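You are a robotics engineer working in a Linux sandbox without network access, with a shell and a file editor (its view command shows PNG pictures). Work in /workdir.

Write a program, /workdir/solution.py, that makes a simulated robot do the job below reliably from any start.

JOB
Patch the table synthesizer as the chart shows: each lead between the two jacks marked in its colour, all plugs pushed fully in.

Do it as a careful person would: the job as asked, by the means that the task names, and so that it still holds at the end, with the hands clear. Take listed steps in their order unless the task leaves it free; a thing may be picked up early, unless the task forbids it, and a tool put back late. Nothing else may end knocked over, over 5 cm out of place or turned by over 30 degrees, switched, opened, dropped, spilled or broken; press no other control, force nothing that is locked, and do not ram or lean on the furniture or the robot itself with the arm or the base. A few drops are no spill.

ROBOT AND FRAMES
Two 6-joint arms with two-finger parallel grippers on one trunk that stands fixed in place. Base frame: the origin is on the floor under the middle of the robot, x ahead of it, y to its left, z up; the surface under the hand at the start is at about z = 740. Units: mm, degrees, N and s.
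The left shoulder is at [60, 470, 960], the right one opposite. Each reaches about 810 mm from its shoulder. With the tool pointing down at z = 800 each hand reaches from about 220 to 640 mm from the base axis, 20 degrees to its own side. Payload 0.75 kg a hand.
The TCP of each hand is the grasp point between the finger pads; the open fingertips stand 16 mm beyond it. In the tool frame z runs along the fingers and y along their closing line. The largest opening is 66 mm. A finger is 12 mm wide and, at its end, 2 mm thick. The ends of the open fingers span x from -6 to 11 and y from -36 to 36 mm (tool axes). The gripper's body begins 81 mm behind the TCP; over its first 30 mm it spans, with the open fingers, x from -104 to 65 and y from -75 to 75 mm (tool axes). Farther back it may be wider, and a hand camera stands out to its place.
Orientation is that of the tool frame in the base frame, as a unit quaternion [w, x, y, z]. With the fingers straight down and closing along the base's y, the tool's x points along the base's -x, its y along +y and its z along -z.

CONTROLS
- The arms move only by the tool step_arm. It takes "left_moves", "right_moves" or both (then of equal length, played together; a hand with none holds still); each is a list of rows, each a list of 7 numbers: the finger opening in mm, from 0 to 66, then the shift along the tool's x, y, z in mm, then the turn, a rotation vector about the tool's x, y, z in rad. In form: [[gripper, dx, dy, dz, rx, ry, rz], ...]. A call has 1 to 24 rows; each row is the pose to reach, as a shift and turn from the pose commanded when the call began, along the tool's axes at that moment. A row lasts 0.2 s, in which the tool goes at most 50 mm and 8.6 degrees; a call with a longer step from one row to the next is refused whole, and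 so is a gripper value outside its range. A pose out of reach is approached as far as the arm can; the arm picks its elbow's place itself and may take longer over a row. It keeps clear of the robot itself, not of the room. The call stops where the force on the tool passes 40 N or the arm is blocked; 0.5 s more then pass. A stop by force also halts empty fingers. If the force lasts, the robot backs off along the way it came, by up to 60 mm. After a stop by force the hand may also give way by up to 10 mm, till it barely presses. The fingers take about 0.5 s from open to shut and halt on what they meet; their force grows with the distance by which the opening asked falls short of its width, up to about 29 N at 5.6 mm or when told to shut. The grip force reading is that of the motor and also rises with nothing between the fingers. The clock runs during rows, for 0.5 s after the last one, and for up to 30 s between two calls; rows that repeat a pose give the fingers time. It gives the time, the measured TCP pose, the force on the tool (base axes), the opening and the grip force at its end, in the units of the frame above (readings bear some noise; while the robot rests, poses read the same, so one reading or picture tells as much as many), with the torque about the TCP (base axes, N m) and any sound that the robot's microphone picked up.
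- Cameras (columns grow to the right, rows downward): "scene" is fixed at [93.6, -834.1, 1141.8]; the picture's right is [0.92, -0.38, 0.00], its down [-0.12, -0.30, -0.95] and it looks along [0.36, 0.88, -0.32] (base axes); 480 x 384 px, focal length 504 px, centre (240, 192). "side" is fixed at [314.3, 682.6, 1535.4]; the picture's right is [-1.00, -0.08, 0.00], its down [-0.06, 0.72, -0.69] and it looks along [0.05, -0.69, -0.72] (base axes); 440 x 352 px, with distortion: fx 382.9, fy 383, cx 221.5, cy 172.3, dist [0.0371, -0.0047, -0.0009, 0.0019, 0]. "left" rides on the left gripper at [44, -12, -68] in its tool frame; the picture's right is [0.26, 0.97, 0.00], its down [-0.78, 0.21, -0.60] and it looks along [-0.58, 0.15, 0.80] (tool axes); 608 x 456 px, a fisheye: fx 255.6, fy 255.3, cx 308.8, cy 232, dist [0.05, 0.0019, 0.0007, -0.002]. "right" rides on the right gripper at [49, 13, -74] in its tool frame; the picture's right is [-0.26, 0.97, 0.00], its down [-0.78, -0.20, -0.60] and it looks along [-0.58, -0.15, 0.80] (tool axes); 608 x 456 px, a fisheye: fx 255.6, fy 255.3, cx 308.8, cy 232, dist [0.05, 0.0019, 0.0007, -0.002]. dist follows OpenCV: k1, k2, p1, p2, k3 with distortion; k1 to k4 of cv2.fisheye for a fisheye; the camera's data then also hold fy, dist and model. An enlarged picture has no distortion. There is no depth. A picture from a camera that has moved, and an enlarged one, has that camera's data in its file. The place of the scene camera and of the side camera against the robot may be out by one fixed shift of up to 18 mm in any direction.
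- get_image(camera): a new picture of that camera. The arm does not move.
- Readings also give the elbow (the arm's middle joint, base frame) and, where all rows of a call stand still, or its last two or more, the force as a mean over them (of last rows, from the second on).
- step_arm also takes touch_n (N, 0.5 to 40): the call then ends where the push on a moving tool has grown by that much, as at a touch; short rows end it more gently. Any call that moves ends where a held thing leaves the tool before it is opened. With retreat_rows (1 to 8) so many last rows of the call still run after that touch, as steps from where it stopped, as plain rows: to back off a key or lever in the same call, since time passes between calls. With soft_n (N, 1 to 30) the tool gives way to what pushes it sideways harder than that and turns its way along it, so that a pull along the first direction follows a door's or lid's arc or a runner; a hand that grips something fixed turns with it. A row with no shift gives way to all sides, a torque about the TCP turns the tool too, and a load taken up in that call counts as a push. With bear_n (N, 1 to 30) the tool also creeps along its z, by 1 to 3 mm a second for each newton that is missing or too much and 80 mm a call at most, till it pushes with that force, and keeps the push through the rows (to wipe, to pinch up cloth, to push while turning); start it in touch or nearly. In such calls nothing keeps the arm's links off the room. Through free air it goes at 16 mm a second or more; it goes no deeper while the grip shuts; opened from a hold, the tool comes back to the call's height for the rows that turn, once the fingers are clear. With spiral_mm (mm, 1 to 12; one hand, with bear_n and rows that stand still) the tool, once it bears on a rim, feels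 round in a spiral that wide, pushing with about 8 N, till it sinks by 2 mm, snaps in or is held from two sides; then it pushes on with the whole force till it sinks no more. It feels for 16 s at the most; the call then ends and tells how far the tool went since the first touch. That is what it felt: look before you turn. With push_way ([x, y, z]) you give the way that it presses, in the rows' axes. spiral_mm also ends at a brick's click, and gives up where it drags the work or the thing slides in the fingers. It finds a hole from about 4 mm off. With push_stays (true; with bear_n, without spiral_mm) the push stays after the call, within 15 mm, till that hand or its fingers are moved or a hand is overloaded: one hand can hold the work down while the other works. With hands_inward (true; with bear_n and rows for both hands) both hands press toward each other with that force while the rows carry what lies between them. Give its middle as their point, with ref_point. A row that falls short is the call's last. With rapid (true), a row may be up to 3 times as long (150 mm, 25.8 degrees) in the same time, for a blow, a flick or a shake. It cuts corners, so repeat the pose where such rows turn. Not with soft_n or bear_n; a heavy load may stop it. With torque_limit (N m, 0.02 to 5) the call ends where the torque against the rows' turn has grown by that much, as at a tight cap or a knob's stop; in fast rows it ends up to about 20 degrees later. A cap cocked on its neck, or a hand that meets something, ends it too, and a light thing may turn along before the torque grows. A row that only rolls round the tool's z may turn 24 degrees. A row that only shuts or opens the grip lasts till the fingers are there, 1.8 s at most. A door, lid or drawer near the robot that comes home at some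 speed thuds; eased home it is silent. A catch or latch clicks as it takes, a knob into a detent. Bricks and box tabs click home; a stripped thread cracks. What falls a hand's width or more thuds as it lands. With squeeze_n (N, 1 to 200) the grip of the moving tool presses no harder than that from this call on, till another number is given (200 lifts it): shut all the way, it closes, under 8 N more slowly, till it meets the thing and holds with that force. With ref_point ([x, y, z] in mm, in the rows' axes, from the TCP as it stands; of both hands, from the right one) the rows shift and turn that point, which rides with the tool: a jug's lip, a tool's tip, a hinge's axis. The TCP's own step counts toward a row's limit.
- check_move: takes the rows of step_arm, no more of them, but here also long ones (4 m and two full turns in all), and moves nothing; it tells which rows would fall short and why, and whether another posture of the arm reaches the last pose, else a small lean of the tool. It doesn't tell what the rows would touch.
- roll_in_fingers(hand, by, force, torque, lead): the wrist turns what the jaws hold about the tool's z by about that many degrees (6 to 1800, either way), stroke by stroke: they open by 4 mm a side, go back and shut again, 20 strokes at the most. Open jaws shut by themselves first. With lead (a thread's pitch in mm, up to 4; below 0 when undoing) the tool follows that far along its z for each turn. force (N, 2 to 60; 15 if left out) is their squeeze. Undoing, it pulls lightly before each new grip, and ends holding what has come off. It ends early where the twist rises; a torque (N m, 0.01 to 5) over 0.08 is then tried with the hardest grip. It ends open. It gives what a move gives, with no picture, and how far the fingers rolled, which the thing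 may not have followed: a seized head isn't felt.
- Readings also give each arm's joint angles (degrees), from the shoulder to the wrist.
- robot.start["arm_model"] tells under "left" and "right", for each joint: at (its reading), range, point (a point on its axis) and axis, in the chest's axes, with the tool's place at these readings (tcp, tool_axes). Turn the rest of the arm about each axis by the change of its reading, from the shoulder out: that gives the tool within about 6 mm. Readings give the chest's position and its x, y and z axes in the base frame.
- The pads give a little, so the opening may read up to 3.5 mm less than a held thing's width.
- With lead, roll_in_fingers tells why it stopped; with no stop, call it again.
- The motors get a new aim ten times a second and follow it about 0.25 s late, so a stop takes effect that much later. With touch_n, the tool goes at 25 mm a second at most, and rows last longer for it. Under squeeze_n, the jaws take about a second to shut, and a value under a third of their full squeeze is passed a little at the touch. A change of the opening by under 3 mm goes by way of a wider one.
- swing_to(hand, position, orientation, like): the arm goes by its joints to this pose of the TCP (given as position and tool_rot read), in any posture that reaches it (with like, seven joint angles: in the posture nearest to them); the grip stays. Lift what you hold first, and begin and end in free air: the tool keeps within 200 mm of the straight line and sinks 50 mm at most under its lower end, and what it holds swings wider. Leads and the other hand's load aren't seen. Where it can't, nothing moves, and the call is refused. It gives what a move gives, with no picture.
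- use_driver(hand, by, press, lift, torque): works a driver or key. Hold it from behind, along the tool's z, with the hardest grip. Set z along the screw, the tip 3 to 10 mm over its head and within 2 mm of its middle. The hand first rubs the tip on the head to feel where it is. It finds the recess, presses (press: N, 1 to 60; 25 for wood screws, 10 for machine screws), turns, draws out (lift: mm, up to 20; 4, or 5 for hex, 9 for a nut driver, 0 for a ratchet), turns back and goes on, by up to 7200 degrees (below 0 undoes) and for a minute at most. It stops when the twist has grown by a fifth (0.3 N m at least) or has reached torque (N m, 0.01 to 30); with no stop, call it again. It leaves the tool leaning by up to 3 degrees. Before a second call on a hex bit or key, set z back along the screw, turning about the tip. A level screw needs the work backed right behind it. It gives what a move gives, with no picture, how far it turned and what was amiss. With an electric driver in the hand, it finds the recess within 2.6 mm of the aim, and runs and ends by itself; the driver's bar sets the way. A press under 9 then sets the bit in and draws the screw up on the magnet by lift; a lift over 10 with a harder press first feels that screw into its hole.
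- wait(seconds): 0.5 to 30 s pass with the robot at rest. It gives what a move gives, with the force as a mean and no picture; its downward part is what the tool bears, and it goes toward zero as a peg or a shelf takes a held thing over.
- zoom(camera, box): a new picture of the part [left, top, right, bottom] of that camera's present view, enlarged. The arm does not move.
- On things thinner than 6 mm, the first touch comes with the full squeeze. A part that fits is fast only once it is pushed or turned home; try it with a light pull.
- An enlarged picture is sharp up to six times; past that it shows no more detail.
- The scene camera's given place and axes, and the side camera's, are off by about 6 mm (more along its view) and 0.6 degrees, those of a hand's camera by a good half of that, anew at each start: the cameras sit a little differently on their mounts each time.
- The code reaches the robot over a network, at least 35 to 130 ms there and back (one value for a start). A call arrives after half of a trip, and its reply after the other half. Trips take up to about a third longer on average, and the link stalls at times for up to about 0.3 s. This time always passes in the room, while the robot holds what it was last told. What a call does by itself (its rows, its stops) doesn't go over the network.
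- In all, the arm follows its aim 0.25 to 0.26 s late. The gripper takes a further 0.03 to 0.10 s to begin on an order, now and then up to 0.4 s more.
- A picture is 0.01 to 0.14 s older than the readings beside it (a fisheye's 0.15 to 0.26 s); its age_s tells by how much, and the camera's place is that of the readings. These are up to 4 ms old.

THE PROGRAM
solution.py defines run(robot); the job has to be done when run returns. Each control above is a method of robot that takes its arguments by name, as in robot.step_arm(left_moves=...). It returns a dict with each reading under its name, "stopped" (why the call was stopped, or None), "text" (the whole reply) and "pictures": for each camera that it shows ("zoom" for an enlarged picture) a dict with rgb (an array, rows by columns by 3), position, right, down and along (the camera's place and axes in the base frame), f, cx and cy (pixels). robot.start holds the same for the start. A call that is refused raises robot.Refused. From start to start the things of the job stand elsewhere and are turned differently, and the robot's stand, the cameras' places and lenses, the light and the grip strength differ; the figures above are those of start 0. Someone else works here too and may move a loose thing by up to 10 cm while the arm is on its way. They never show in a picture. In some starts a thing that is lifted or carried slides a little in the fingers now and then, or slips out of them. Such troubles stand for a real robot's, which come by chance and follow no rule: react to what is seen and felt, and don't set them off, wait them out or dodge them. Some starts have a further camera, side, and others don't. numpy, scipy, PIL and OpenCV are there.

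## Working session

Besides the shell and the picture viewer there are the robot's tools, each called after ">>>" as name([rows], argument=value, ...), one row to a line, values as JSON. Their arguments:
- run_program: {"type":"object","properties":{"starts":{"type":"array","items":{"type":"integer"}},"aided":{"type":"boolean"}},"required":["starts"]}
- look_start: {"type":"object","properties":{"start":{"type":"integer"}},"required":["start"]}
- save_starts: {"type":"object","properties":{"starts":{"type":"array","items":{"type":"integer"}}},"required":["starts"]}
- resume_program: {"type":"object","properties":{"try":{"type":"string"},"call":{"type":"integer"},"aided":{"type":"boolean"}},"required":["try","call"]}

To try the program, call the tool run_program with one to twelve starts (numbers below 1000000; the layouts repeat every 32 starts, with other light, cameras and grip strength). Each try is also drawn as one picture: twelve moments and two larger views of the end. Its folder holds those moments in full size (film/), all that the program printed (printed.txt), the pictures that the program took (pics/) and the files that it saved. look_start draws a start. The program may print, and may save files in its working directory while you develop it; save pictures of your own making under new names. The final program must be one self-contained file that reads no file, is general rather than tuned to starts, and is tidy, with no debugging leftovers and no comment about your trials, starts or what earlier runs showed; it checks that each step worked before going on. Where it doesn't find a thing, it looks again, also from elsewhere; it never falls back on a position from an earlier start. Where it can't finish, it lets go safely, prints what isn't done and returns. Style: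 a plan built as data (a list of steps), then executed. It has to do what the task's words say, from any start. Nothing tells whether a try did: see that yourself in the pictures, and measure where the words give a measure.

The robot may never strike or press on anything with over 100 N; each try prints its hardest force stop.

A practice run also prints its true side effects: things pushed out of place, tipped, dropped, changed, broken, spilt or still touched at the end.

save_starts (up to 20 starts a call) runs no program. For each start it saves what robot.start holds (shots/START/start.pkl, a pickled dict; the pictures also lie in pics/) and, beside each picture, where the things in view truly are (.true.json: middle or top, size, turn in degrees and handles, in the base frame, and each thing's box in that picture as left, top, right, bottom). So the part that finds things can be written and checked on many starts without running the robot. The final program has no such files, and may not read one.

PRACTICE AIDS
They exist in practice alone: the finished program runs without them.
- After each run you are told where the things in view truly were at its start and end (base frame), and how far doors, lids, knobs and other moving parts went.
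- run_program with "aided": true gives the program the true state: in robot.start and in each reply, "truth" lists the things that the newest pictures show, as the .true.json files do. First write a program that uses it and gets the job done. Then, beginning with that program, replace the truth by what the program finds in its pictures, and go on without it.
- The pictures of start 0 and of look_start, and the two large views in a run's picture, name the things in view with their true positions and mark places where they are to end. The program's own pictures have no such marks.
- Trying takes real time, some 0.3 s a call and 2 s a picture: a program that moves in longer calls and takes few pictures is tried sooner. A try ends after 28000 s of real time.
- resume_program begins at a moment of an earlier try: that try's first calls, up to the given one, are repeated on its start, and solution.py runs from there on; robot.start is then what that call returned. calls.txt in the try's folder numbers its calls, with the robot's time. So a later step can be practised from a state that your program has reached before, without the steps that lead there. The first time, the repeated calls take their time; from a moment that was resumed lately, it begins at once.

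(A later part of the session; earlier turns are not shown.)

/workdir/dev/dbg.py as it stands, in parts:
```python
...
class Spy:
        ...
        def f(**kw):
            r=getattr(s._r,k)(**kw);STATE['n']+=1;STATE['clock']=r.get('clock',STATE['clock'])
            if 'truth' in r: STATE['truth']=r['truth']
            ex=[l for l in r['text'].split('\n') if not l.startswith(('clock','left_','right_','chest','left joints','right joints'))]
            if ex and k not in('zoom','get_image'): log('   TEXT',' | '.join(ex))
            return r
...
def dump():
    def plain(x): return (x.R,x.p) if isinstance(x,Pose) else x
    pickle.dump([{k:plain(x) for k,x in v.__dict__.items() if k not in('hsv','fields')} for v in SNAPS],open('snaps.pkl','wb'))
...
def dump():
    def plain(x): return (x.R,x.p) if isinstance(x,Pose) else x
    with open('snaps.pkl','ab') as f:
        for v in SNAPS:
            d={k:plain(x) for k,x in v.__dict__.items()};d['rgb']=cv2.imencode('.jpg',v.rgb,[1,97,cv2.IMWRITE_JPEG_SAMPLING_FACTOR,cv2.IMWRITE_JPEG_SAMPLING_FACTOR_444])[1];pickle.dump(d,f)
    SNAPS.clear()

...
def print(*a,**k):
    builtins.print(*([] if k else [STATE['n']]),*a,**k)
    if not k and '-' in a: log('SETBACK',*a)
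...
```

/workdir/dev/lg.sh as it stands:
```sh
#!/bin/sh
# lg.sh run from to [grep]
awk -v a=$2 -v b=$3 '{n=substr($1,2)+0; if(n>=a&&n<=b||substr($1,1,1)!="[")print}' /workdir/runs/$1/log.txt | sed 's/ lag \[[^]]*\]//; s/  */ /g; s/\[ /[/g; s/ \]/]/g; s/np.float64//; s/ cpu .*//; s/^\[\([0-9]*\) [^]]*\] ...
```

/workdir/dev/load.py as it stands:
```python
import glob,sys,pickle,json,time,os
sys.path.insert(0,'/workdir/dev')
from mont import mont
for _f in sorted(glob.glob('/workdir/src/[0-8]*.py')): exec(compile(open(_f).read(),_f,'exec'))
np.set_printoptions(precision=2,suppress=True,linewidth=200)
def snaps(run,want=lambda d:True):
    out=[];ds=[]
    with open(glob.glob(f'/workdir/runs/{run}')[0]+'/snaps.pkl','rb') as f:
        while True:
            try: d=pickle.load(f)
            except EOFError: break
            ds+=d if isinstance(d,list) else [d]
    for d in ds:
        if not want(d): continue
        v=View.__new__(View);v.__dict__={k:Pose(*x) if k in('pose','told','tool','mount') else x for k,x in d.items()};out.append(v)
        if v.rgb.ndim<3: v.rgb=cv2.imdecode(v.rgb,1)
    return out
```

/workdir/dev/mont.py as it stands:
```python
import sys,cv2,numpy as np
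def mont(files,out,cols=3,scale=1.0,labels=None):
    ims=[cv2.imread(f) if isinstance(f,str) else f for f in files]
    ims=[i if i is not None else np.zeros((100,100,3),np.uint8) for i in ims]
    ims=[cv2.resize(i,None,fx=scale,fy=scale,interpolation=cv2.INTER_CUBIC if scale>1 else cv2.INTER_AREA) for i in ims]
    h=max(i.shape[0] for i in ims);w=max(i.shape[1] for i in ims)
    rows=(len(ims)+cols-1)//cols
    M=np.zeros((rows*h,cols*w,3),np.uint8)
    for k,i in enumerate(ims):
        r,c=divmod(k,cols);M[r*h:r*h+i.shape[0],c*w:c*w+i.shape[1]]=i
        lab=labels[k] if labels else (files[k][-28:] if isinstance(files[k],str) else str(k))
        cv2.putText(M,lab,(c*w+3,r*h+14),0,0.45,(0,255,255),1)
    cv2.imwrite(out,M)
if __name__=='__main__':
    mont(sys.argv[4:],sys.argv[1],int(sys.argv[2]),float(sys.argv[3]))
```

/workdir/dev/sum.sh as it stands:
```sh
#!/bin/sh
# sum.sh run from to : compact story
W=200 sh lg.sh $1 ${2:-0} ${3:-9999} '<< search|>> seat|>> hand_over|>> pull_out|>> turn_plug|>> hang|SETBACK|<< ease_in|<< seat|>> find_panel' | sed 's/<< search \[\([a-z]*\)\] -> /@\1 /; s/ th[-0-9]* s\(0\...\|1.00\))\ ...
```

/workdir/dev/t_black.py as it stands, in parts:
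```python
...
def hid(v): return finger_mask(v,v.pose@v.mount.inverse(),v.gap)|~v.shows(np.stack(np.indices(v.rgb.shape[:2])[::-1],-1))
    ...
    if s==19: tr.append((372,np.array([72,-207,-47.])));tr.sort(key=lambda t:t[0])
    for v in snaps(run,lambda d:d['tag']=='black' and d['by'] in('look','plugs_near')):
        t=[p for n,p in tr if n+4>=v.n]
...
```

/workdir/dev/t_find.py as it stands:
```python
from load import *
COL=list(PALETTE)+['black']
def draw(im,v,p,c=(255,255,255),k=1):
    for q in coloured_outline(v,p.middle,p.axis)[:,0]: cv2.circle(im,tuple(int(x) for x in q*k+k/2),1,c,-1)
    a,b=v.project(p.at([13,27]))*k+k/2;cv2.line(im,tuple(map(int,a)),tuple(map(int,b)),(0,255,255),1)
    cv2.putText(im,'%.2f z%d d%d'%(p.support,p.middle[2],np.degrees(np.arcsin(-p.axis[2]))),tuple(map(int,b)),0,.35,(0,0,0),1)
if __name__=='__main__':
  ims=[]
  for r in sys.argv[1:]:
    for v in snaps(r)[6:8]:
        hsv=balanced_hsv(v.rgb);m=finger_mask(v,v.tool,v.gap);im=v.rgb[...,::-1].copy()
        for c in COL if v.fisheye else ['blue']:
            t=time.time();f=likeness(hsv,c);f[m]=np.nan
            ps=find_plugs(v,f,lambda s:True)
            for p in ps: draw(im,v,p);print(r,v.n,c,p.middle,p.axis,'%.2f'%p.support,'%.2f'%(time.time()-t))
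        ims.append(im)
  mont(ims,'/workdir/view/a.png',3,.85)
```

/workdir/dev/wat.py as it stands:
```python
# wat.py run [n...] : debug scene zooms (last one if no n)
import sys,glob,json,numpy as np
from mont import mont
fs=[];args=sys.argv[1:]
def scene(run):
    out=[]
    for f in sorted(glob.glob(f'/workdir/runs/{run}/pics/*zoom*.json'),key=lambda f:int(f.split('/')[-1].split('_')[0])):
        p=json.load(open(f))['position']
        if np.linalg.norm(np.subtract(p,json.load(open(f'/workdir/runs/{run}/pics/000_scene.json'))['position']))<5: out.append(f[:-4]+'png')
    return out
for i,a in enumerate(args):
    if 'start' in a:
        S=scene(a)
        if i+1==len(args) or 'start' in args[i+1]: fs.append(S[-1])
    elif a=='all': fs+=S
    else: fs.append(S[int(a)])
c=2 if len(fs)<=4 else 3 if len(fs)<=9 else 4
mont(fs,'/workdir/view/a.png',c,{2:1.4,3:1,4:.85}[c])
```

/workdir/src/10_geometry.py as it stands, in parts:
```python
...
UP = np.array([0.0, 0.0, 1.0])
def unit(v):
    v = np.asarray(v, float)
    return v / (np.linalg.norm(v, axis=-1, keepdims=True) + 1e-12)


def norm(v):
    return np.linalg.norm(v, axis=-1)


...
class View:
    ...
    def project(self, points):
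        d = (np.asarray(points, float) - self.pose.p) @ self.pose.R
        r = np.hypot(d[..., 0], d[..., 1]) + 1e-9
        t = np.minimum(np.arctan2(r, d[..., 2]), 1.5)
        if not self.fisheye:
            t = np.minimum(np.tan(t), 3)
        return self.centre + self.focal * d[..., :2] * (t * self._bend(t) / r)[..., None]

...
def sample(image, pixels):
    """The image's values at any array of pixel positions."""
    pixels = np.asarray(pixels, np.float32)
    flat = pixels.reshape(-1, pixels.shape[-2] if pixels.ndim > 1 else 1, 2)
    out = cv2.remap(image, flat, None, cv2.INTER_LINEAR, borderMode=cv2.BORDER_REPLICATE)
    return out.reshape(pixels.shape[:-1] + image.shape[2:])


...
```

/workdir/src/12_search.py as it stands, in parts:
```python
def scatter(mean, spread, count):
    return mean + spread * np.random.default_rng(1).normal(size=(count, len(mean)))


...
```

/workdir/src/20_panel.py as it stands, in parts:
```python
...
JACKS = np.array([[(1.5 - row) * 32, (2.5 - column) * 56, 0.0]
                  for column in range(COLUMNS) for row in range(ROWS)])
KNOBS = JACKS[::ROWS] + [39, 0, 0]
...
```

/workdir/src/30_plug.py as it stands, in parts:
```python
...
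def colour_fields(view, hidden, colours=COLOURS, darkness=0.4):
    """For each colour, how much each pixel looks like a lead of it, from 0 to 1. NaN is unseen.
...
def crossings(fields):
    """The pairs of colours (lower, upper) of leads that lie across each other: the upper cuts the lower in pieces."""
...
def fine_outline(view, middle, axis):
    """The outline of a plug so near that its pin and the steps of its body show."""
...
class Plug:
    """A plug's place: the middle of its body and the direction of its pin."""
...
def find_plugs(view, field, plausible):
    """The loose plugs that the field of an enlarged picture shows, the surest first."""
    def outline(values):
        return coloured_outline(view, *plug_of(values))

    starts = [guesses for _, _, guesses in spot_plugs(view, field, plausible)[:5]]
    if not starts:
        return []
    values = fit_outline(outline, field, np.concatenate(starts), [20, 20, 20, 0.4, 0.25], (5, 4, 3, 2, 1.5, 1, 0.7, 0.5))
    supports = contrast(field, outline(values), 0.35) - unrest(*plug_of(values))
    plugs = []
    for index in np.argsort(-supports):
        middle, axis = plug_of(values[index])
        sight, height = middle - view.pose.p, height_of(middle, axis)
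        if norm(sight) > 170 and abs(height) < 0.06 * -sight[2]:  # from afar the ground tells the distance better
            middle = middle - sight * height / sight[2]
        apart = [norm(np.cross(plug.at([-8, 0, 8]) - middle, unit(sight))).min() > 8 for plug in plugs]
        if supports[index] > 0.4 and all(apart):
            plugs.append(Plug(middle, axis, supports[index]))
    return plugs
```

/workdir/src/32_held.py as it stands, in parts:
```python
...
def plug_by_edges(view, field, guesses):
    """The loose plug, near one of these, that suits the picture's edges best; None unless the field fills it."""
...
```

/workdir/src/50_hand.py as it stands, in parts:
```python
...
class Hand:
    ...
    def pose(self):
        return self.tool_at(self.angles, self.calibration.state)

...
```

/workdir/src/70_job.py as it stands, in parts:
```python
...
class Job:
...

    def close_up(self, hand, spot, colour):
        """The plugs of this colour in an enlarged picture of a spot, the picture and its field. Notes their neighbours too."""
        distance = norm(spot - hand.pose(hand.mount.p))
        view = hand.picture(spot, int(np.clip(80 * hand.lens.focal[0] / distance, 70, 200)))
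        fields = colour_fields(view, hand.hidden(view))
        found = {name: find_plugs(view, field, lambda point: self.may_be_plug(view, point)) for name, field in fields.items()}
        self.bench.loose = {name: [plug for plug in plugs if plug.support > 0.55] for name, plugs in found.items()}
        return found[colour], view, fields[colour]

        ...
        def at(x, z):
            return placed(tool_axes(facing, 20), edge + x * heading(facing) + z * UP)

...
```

View /workdir/view/a.png

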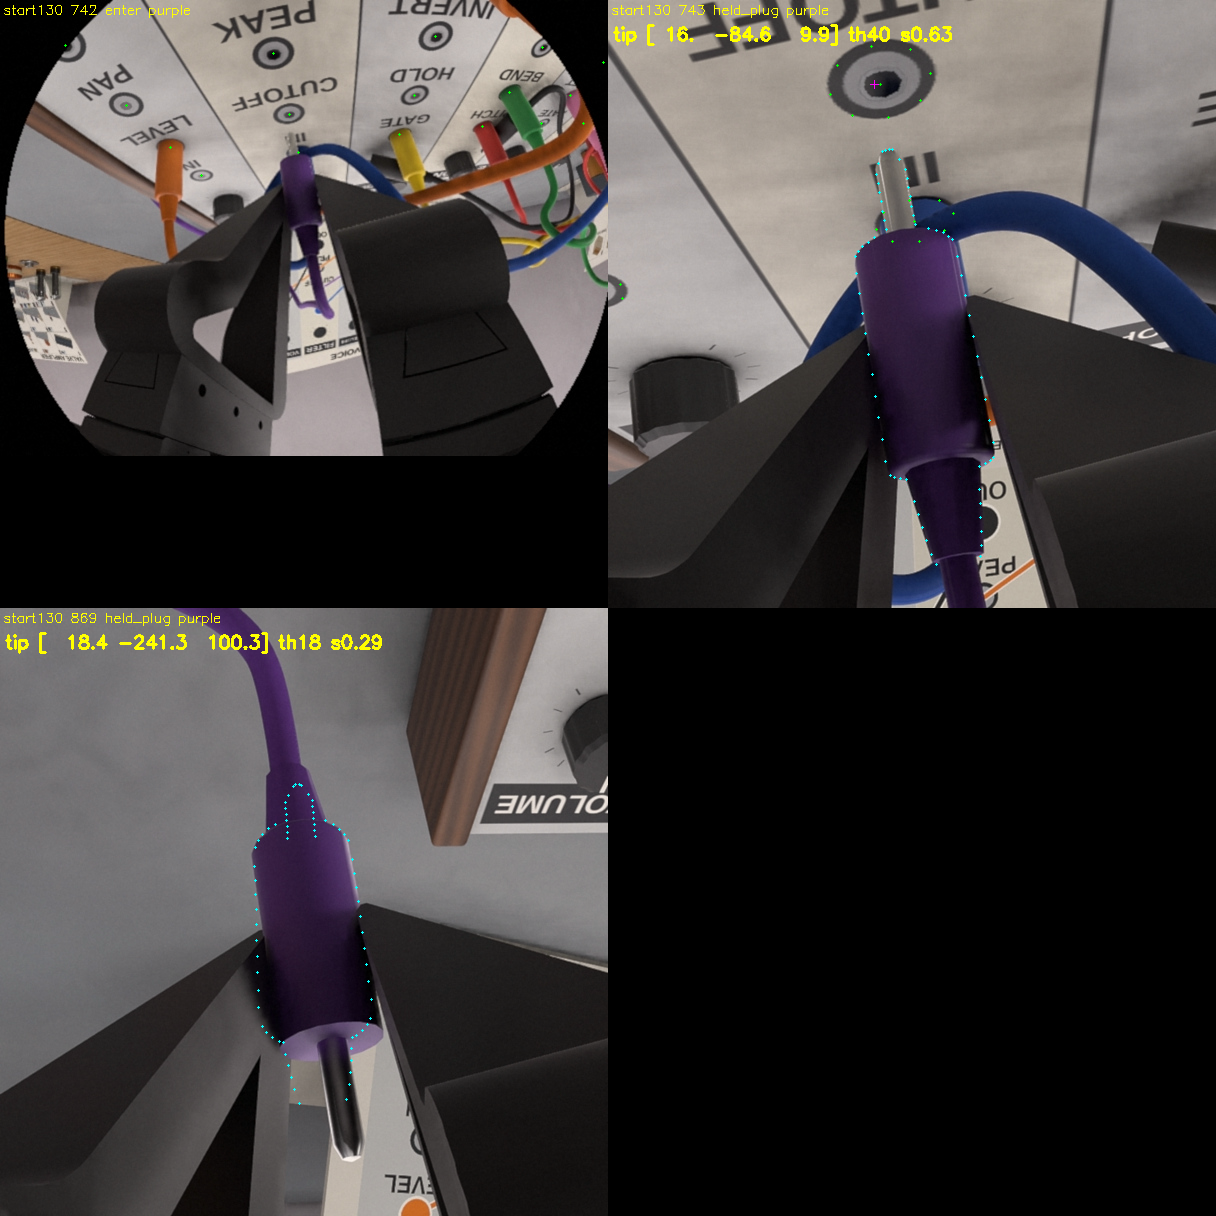

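```bash
cd /workdir/dev; for r in 021_start3 021_start7 021_start26 021_start130; do echo $r; W=60 sh lg.sh $r 0 720 "seat \[|<< held_plug|ease_in" | awk '/>> seat/{s=$0;o=""} /held_plug/{o=o" "$1} /<< seat/{if(split(o,a," ")>1)print o}'; done; python3 show.py 021_start130 759-760 775-776 685-686 700-703
```

```text
021_start3
 158 168 178 188 198 211 216
 252 262 272
 407 417
021_start7
 653 667 672
021_start26
 291 301 311
021_start130
 687 701 706
```

View /workdir/view/a.png

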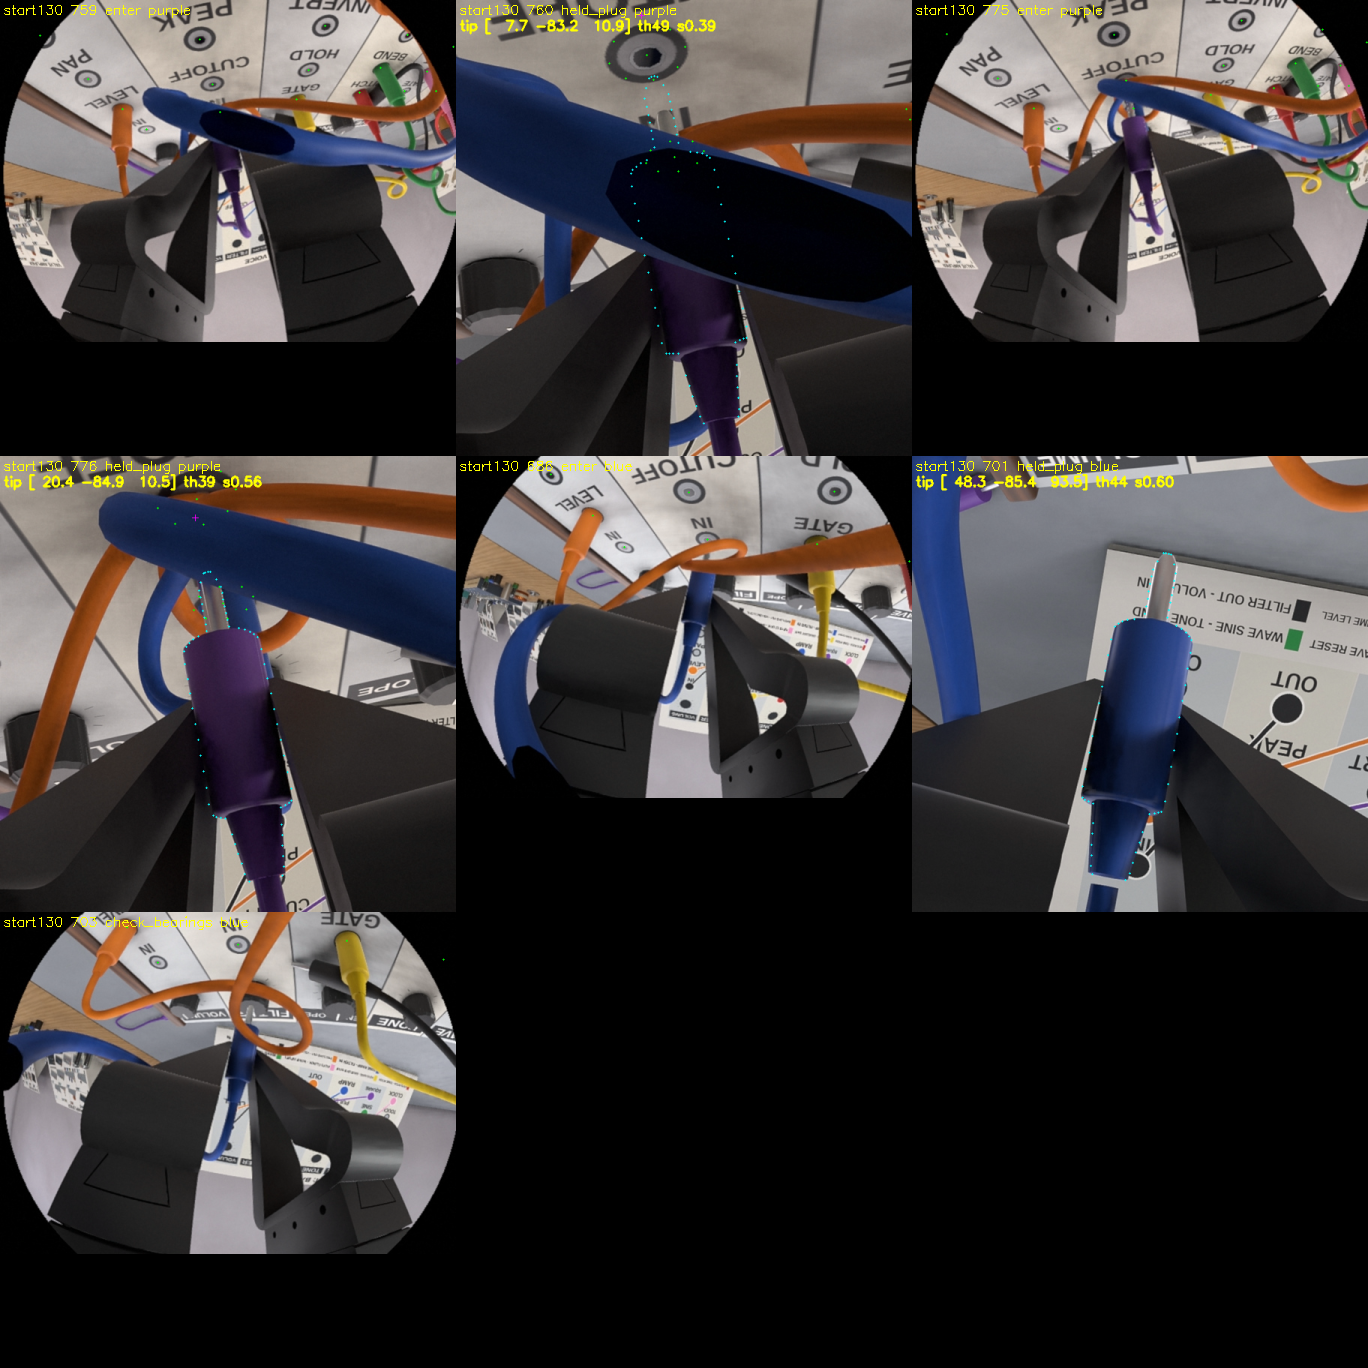

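```bash
cd /workdir; ls runs | sed 's/_start/ /' | awk '{a[$1]=a[$1]" "$2} END{for(k in a)print k":"a[k]}' | sort | tr '\n' ';'; echo; cat dev/t_cross.py; for r in runs/017* runs/019*; do echo -n "$r "; grep -o "\(set()\|{('.*}\)" $r/log.txt | tail -1 | tr -d "'\n"; echo -n '; '; done
```

```text
002: 1;004: 2;005: 14;006: 14;007: 0 16 30 31 4 9;008: 0 12 4 9;009: 14 19 2 29;010: 14 19 2 29;011: 14 2 29;012: 14 2 29 31;013: 14;014: 14 19 2 29;015: 34 37 40 41 42 43 46 47 48 49 52 53;016: 14 19 2 29;017: 14;018: 38 45 56 66;020: 70 75 88 98;021: 130 18 22 23 25 26 3 7;
from load import *
from t_black import hid
for run in sorted(glob.glob('../runs/01[56]_*')):
    run=run.split('/')[-1];X=set()
    for v in snaps(run,lambda d:d['by']=='survey' or '015' in run and d['by']=='experiment' and not d['fisheye']): X|=crossings(colour_fields(v,hid(v),darkness=.7))
    old=[l for l in open(f'../runs/{run}/log.txt') if "set()" in l or "{('" in l]
    print(run,X,'   OLD',old[0].split('} ')[-1].strip() if old else '')
runs/017_start14 ; runs/019* ; grep: runs/017_start14/log.txt: No such file or directory
grep: runs/019*/log.txt: No such file or directory
```

```bash
cd /workdir/dev; cat > t_cross.py <<'E'
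from load import *
from t_black import hid
P=dict(red=(0,8),yellow=(1,12),pink=(3,5),green=(6,9),blue=(11,16),purple=(7,17),black=(19,20),orange=(15,21));O=list(P)
ims=[];labs=[];done=set()
for run in sorted(glob.glob('../runs/01[568]_*')+glob.glob('../runs/02*')):
    run=run.split('/')[-1];X=set();L=int(run.split('start')[1])%32
    if L in done: continue
    done.add(L)
    for v in snaps(run,lambda d:d['by']=='survey' or '015' in run and d['by']=='experiment' and not d['fisheye']):
        x=crossings(colour_fields(v,hid(v),darkness=.7))
        if any(O.index(a)<O.index(b) for a,b in x-X): ims.append(np.ascontiguousarray(v.rgb[...,::-1]));labs.append('%d %s'%(L,x))
        X|=x
    print(L,[('!' if O.index(a)<O.index(b) else '')+a+'<'+b for a,b in X],end='; ')
mont(ims,'/workdir/view/a.png',3,.75,labs)
E
python3 t_cross.py
```

```text
2 ['!red<orange']; 5 ['!red<green']; 8 ['black<yellow']; 9 ['black<pink', '!red<orange', '!yellow<blue', 'orange<black']; 10 ['!red<green']; 11 ['blue<yellow']; 14 []; 15 ['black<pink']; 16 ['orange<red', '!purple<orange']; 17 []; 20 []; 21 []; 19 []; 29 []; 6 ['orange<red']; 13 ['black<pink']; 24 []; 18 []; 22 ['black<yellow']; 23 []; 25 []; 26 []; 3 []; 7 []; 
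```

View /workdir/view/a.png

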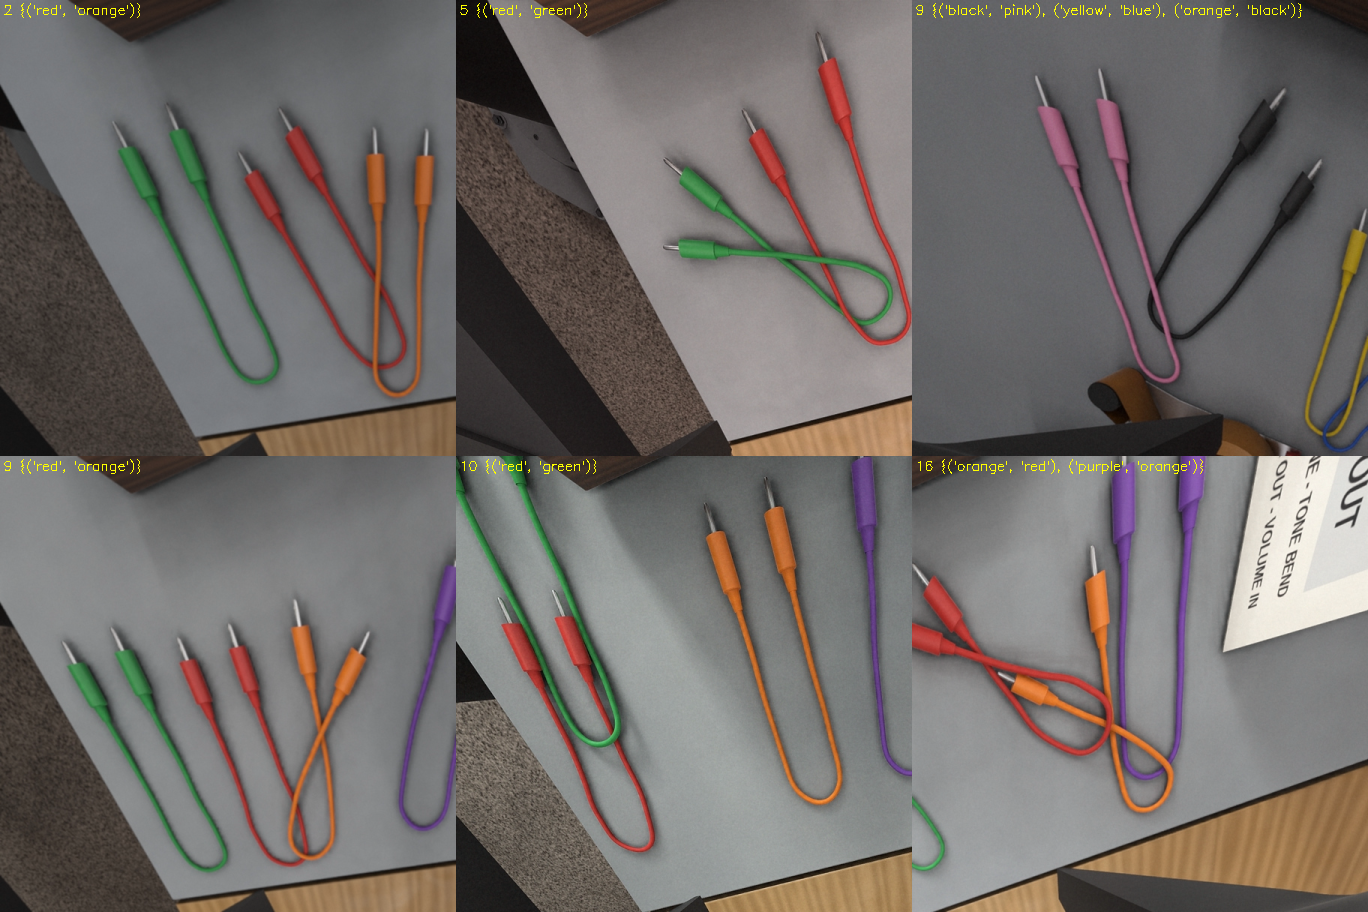

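```bash
cd /workdir/runs; for r in 004_start2 009_start2 010_start2 011_start2 012_start2 014_start2 016_start2 007_start9 008_start9 007_start16; do echo -n "$r: "; grep -o ">> \(plug_in\|patch\|search\) \[[a-z]*" $r/log.txt | sed 's/.*\[//' | uniq | head -12 | tr '\n' ' '; echo; done; cd ../dev; python3 - <<'E'
import sys,glob,json,numpy as np
for run in '004_start2 009_start2 010_start2 011_start2 012_start2 007_start9 008_start9'.split():
    p0=json.load(open(f'/workdir/runs/{run}/pics/000_scene.json'))['position'] if glob.glob(f'/workdir/runs/{run}/pics/000_scene.json') else None
    print(run,p0 and [int(f.split('/')[-1].split('_')[0]) for f in sorted(glob.glob(f'/workdir/runs/{run}/pics/*zoom*.json')) if np.linalg.norm(np.subtract(json.load(open(f))['position'],p0))<5][:14])
E
```

```text
004_start2: 
009_start2: 
010_start2: 
011_start2: 
012_start2: red yellow 
014_start2: red yellow pink 
016_start2: blue black orange red yellow pink 
007_start9: 
008_start9: 
007_start16: 
004_start2 [1, 2, 3]
009_start2 [31, 34, 38, 41, 46, 51, 52]
010_start2 [31, 47, 52, 58, 62]
011_start2 []
012_start2 [94, 154, 211, 274, 340, 370, 384]
007_start9 []
008_start9 []grep: 004_start2/log.txt: No such file or directory
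grep: 007_start9/log.txt: No such file or directory
grep: 008_start9/log.txt: No such file or directory
grep: 007_start16/log.txt: No such file or directory
```

```bash
cd /workdir/dev; python3 wat.py 012_start2 0 1 014_start2 0 1 021_start130 4 5 6 7 8; sh sum.sh 014_start2 | head -5 | cut -c1-200;  sh sum.sh 016_start2 | cut -c1-200
```

```text
0 FINDPANEL 14 FINDPANEL
39 @red [r, [-28 -266 -48] [-0.25 0.96 -0.12] 0.98 turn
68 @red [r, [12 -192 -33] [-0.28 -0.54 -0.79] 0.87
87 @red [l, [-106 18 -35] [-0.58 0.4 -0.71] 0.99
110 @yellow [l, [63 295 -49] [-0.01 -1. 0.] 0.94 turn
0 FINDPANEL 16 FINDPANEL
39 @blue [l, [-34 247 -48] [-0. -1. -0.09] 0.83 turn hang 60 >> seat [l, [6.5 0.1 6.1] [0.66 0. 0.75] th42 s0.64), 11] T OK
77 @blue [l, [9.4 209 -32] [-0.16 0.55 -0.82] 0.95 84 >> seat [l, [7.1 0.1 5.5] [0.6 -0. 0.8] th37 s0.49), 16] T OK
106 @black [l, [98 245 -48] [0.18 -0.98 -0.07] 0.69 turn 122 RELAY hang T 140 pull7r hang 158 >> seat [r, [5.2 -0.1 5.7] [0.63 0.02 0.78] th39 s0.63), 20] T OK
174 @black [r, [125 -284 -49] [-0.05 -1. 0.03] 0.64 turn 188 >> seat [r, [6. -0.1 7.2] [0.67 -0.01 0.74] th42 s0.59), 19] T OK
207 @orange [r, [51 -278 -49] [0.21 0.98 0.03] 0.96 turn hang 228 >> seat [r, [5.7 -0.1 6.5] [0.65 -0. 0.76] th40 s0.62), 21] T T OK
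257 @orange [r, [126 -210 -34] [-0.04 -0.65 -0.76] 0.87 264 SETBACK the fingers stand 3.9 mm apart, which is not a plug
272 @orange [r, [124 -233 -40] [0.05 -0.85 -0.52] 0.97 280 >> seat [r, [7.4 -0.3 4.6] [0.67 0.01 0.74] th42 s0.60), 15] F F F T OK
329 @red [r, [-27 -265 -47] [-0.25 0.96 -0.14] 0.94 turn hang 350 >> seat [r, [5.1 -0.2 5.8] [0.63 -0.01 0.78] th39 s0.61), 8] F F F F F 402 SETBACK the pin would not enter its jack
415 @red [r, [6.6 -192 -35] [-0.56 0.41 -0.72] 0.79 hang 430 >> seat [r, [5.9 -0.1 7.7] [0.66 0.01 0.75] th41 s0.55), 8] F F F F F 482 SETBACK the pin would not enter its jack
494 @red [r, [13 -237 -48] [-0.86 -0.5 -0.11] 0.91 turn 503 FINDPANEL hang 517 >> seat [r, [6.5 -0.1 7.9] [0.67 -0.01 0.74] th42 s0.62), 8] F F F F F 569 SETBACK the pin would not enter its jack
581 @yellow [l, [65 294 -44] [0.02 -0.92 -0.38] 0.83 turn hang 604 >> seat [l, [4.2 -0.2 8.] [0.64 0.01 0.76] th40 s0.62), 1] 606 FINDPANEL F F F F T OK
666 @yellow [l, [-44 188 -49] [-1. 0.02 -0.03] 0.84 turn 681 SETBACK no plug shows between the fingers
692 @yellow [l, [31 239 -48] [0.3 0.95 -0.07] 0.85 turn 706 >> seat [l, [4.9 -0.5 6.8] [0.64 0.02 0.77] th40 s0.63), 12] 708 FINDPANEL F F F F F 761 SETBACK the pin would not enter its jack
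772 @yellow [l, [63 259 -47] [-0.84 -0.51 -0.19] 0.95 turn 786 >> seat [l, [5.7 -0.5 9.] [0.66 0.01 0.75] th41 s0.60), 12] 788 FINDPANEL F F F F F 841 SETBACK the pin would not enter its jack
852 @pink [l, [202 174 -48] [-0.07 -0.99 -0.08] 0.92 turn hang 874 >> seat [l, [4.8 -0.7 8.1] [0.72 0.01 0.69] th46 s0.57), 3] F F F T OK
921 @pink [l, [37 210 -37] [-0.46 0.61 -0.65] 0.92 turn 937 >> seat [l, [9.2 -1.2 13] [0.72 0.01 0.7] th46 s0.61), 5] F F F F T OK 
```

View /workdir/view/a.png

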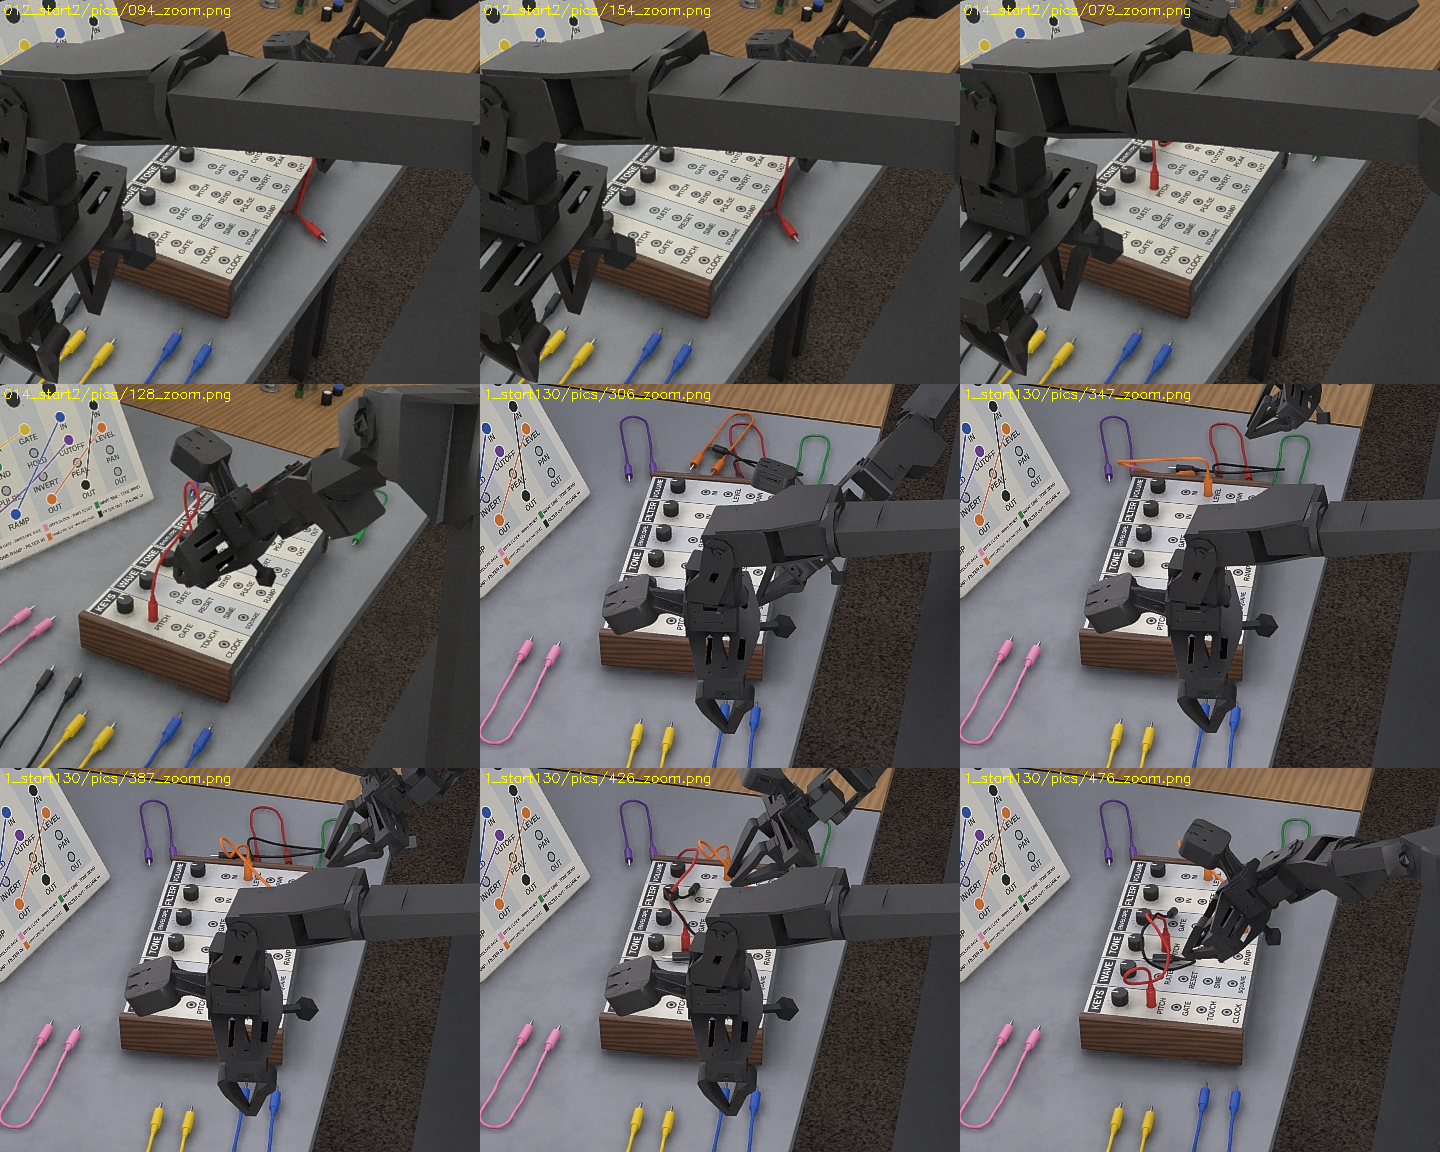

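```bash
cd /workdir/dev; cat ../src/12_search.py; cat > t_bk2.py <<'E'
from load import *
from t_black import hid
import re
src=open('/workdir/src/30_plug.py').read().replace('supports[index] > 0.4','supports[index] > 0.3');exec(src)
out=[]
for run in sorted(glob.glob('../runs/01[68]_*')+glob.glob('../runs/02*')):
    log=open(run+'/log.txt').read();run=run.split('/')[-1]
    sights={int(m[1]) for m in re.finditer(r'^\[(\d+) .*<< sight ',log,re.M)}
    for v in snaps(run,lambda d:d['tag']=='black' and d['by'] in('close_up','plugs_near')):
        f=colour_fields(v,hid(v),['black'])['black']
        ok=lambda p:-230<p[0]<320 and abs(p[1])<520 and norm(np.cross(np.r_[KNOBS+7*UP,[JACKS[20]+7*UP,JACKS[20]+20*UP]]-p,unit(p-v.pose.p))).min()>8
        for p in find_plugs(v,f,ok):
            out.append(dict(run=run,n=v.n,near=v.n in sights,m=p.middle,a=p.axis,s=p.support))
pickle.dump(out,open('/tmp/bk.pkl','wb'));print(len(out),sum(o['near'] for o in out))
E
python3 t_bk2.py
```

```text
def scatter(mean, spread, count):
    return mean + spread * np.random.default_rng(1).normal(size=(count, len(mean)))


def evolve(score, guesses, tolerances, brood):
    """Breeds guesses toward the best score(guesses, tolerance) as the tolerance shrinks."""
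    rng = np.random.default_rng(0)
    for stage, tolerance in enumerate(tolerances):
        scores = score(guesses, tolerance)
        best = guesses[np.argsort(-scores)[:brood // (stage + 3)]]
        a, b, c = best[rng.integers(len(best), size=(3, brood))]
        guesses = np.r_[best, a + (b - c) * rng.uniform(0.1, 0.8, (brood, 1))]
    return best[:4].mean(0), scores.max()


530 127
```

```bash
cd /workdir/dev; cat > t_bk3.py <<'E'
from load import *
from t_black import hid
import itertools
out=pickle.load(open('/tmp/bk.pkl','rb'));res=[]
for run,g in itertools.groupby(out,lambda o:o['run']):
    g=[o for o in g if not o['near']];V={v.n:v for v in snaps(run,lambda d:d['n'] in {o['n'] for o in g})}
    for o in g:
        v=V[o['n']];f=colour_fields(v,hid(v),['black'])['black'];p=Plug(o['m'],o['a'])
        e=plug_by_edges(v,np.ones_like(f),[p]) or p
        o['e']=e.support;o['em']=e.middle;o['ea']=e.axis
        o['ins']=np.nan_to_num(sample(f,v.project(e.at(np.linspace(-10,10,60))+scatter(np.zeros(3),2.5,60))),nan=.5).mean()
        im=np.ascontiguousarray(v.rgb[...,::-1])
        for q in fine_outline(v,e.middle,e.axis)[::2,0]: cv2.circle(im,tuple(int(round(x)) for x in q),2,(0,255,0),-1)
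        c=v.project(e.middle);s=32*v.focal[0]/norm(e.middle-v.pose.p)
        o['im']=cv2.resize(cv2.getRectSubPix(im,(int(2*s),)*2,tuple(map(float,c))),(110,110),interpolation=cv2.INTER_AREA);res.append(o)
pickle.dump(res,open('/tmp/bk3.pkl','wb'))
E
time python3 t_bk3.py; cat > t_bk4.py <<'E'
from load import *
res=pickle.load(open('/tmp/bk3.pkl','rb'))
res=sorted([o for o in res if o['ins']>.5],key=lambda o:-(o['e']+.5*o['s']));print(len(res))
ims=[]
for o in res[:143]:
    im=o['im'].copy();cv2.putText(im,'%d %d'%(100*o['e'],100*o['s']),(2,12),0,.45,(0,255,255),1);ims.append(im)
cv2.imwrite('/workdir/view/a.png',np.vstack([np.hstack(ims[i:i+13]) for i in range(0,len(ims)-12,13)]))
E
python3 t_bk4.py
```

```text
336
real	1m38.451s
user	1m38.215s
sys	0m0.358s
```

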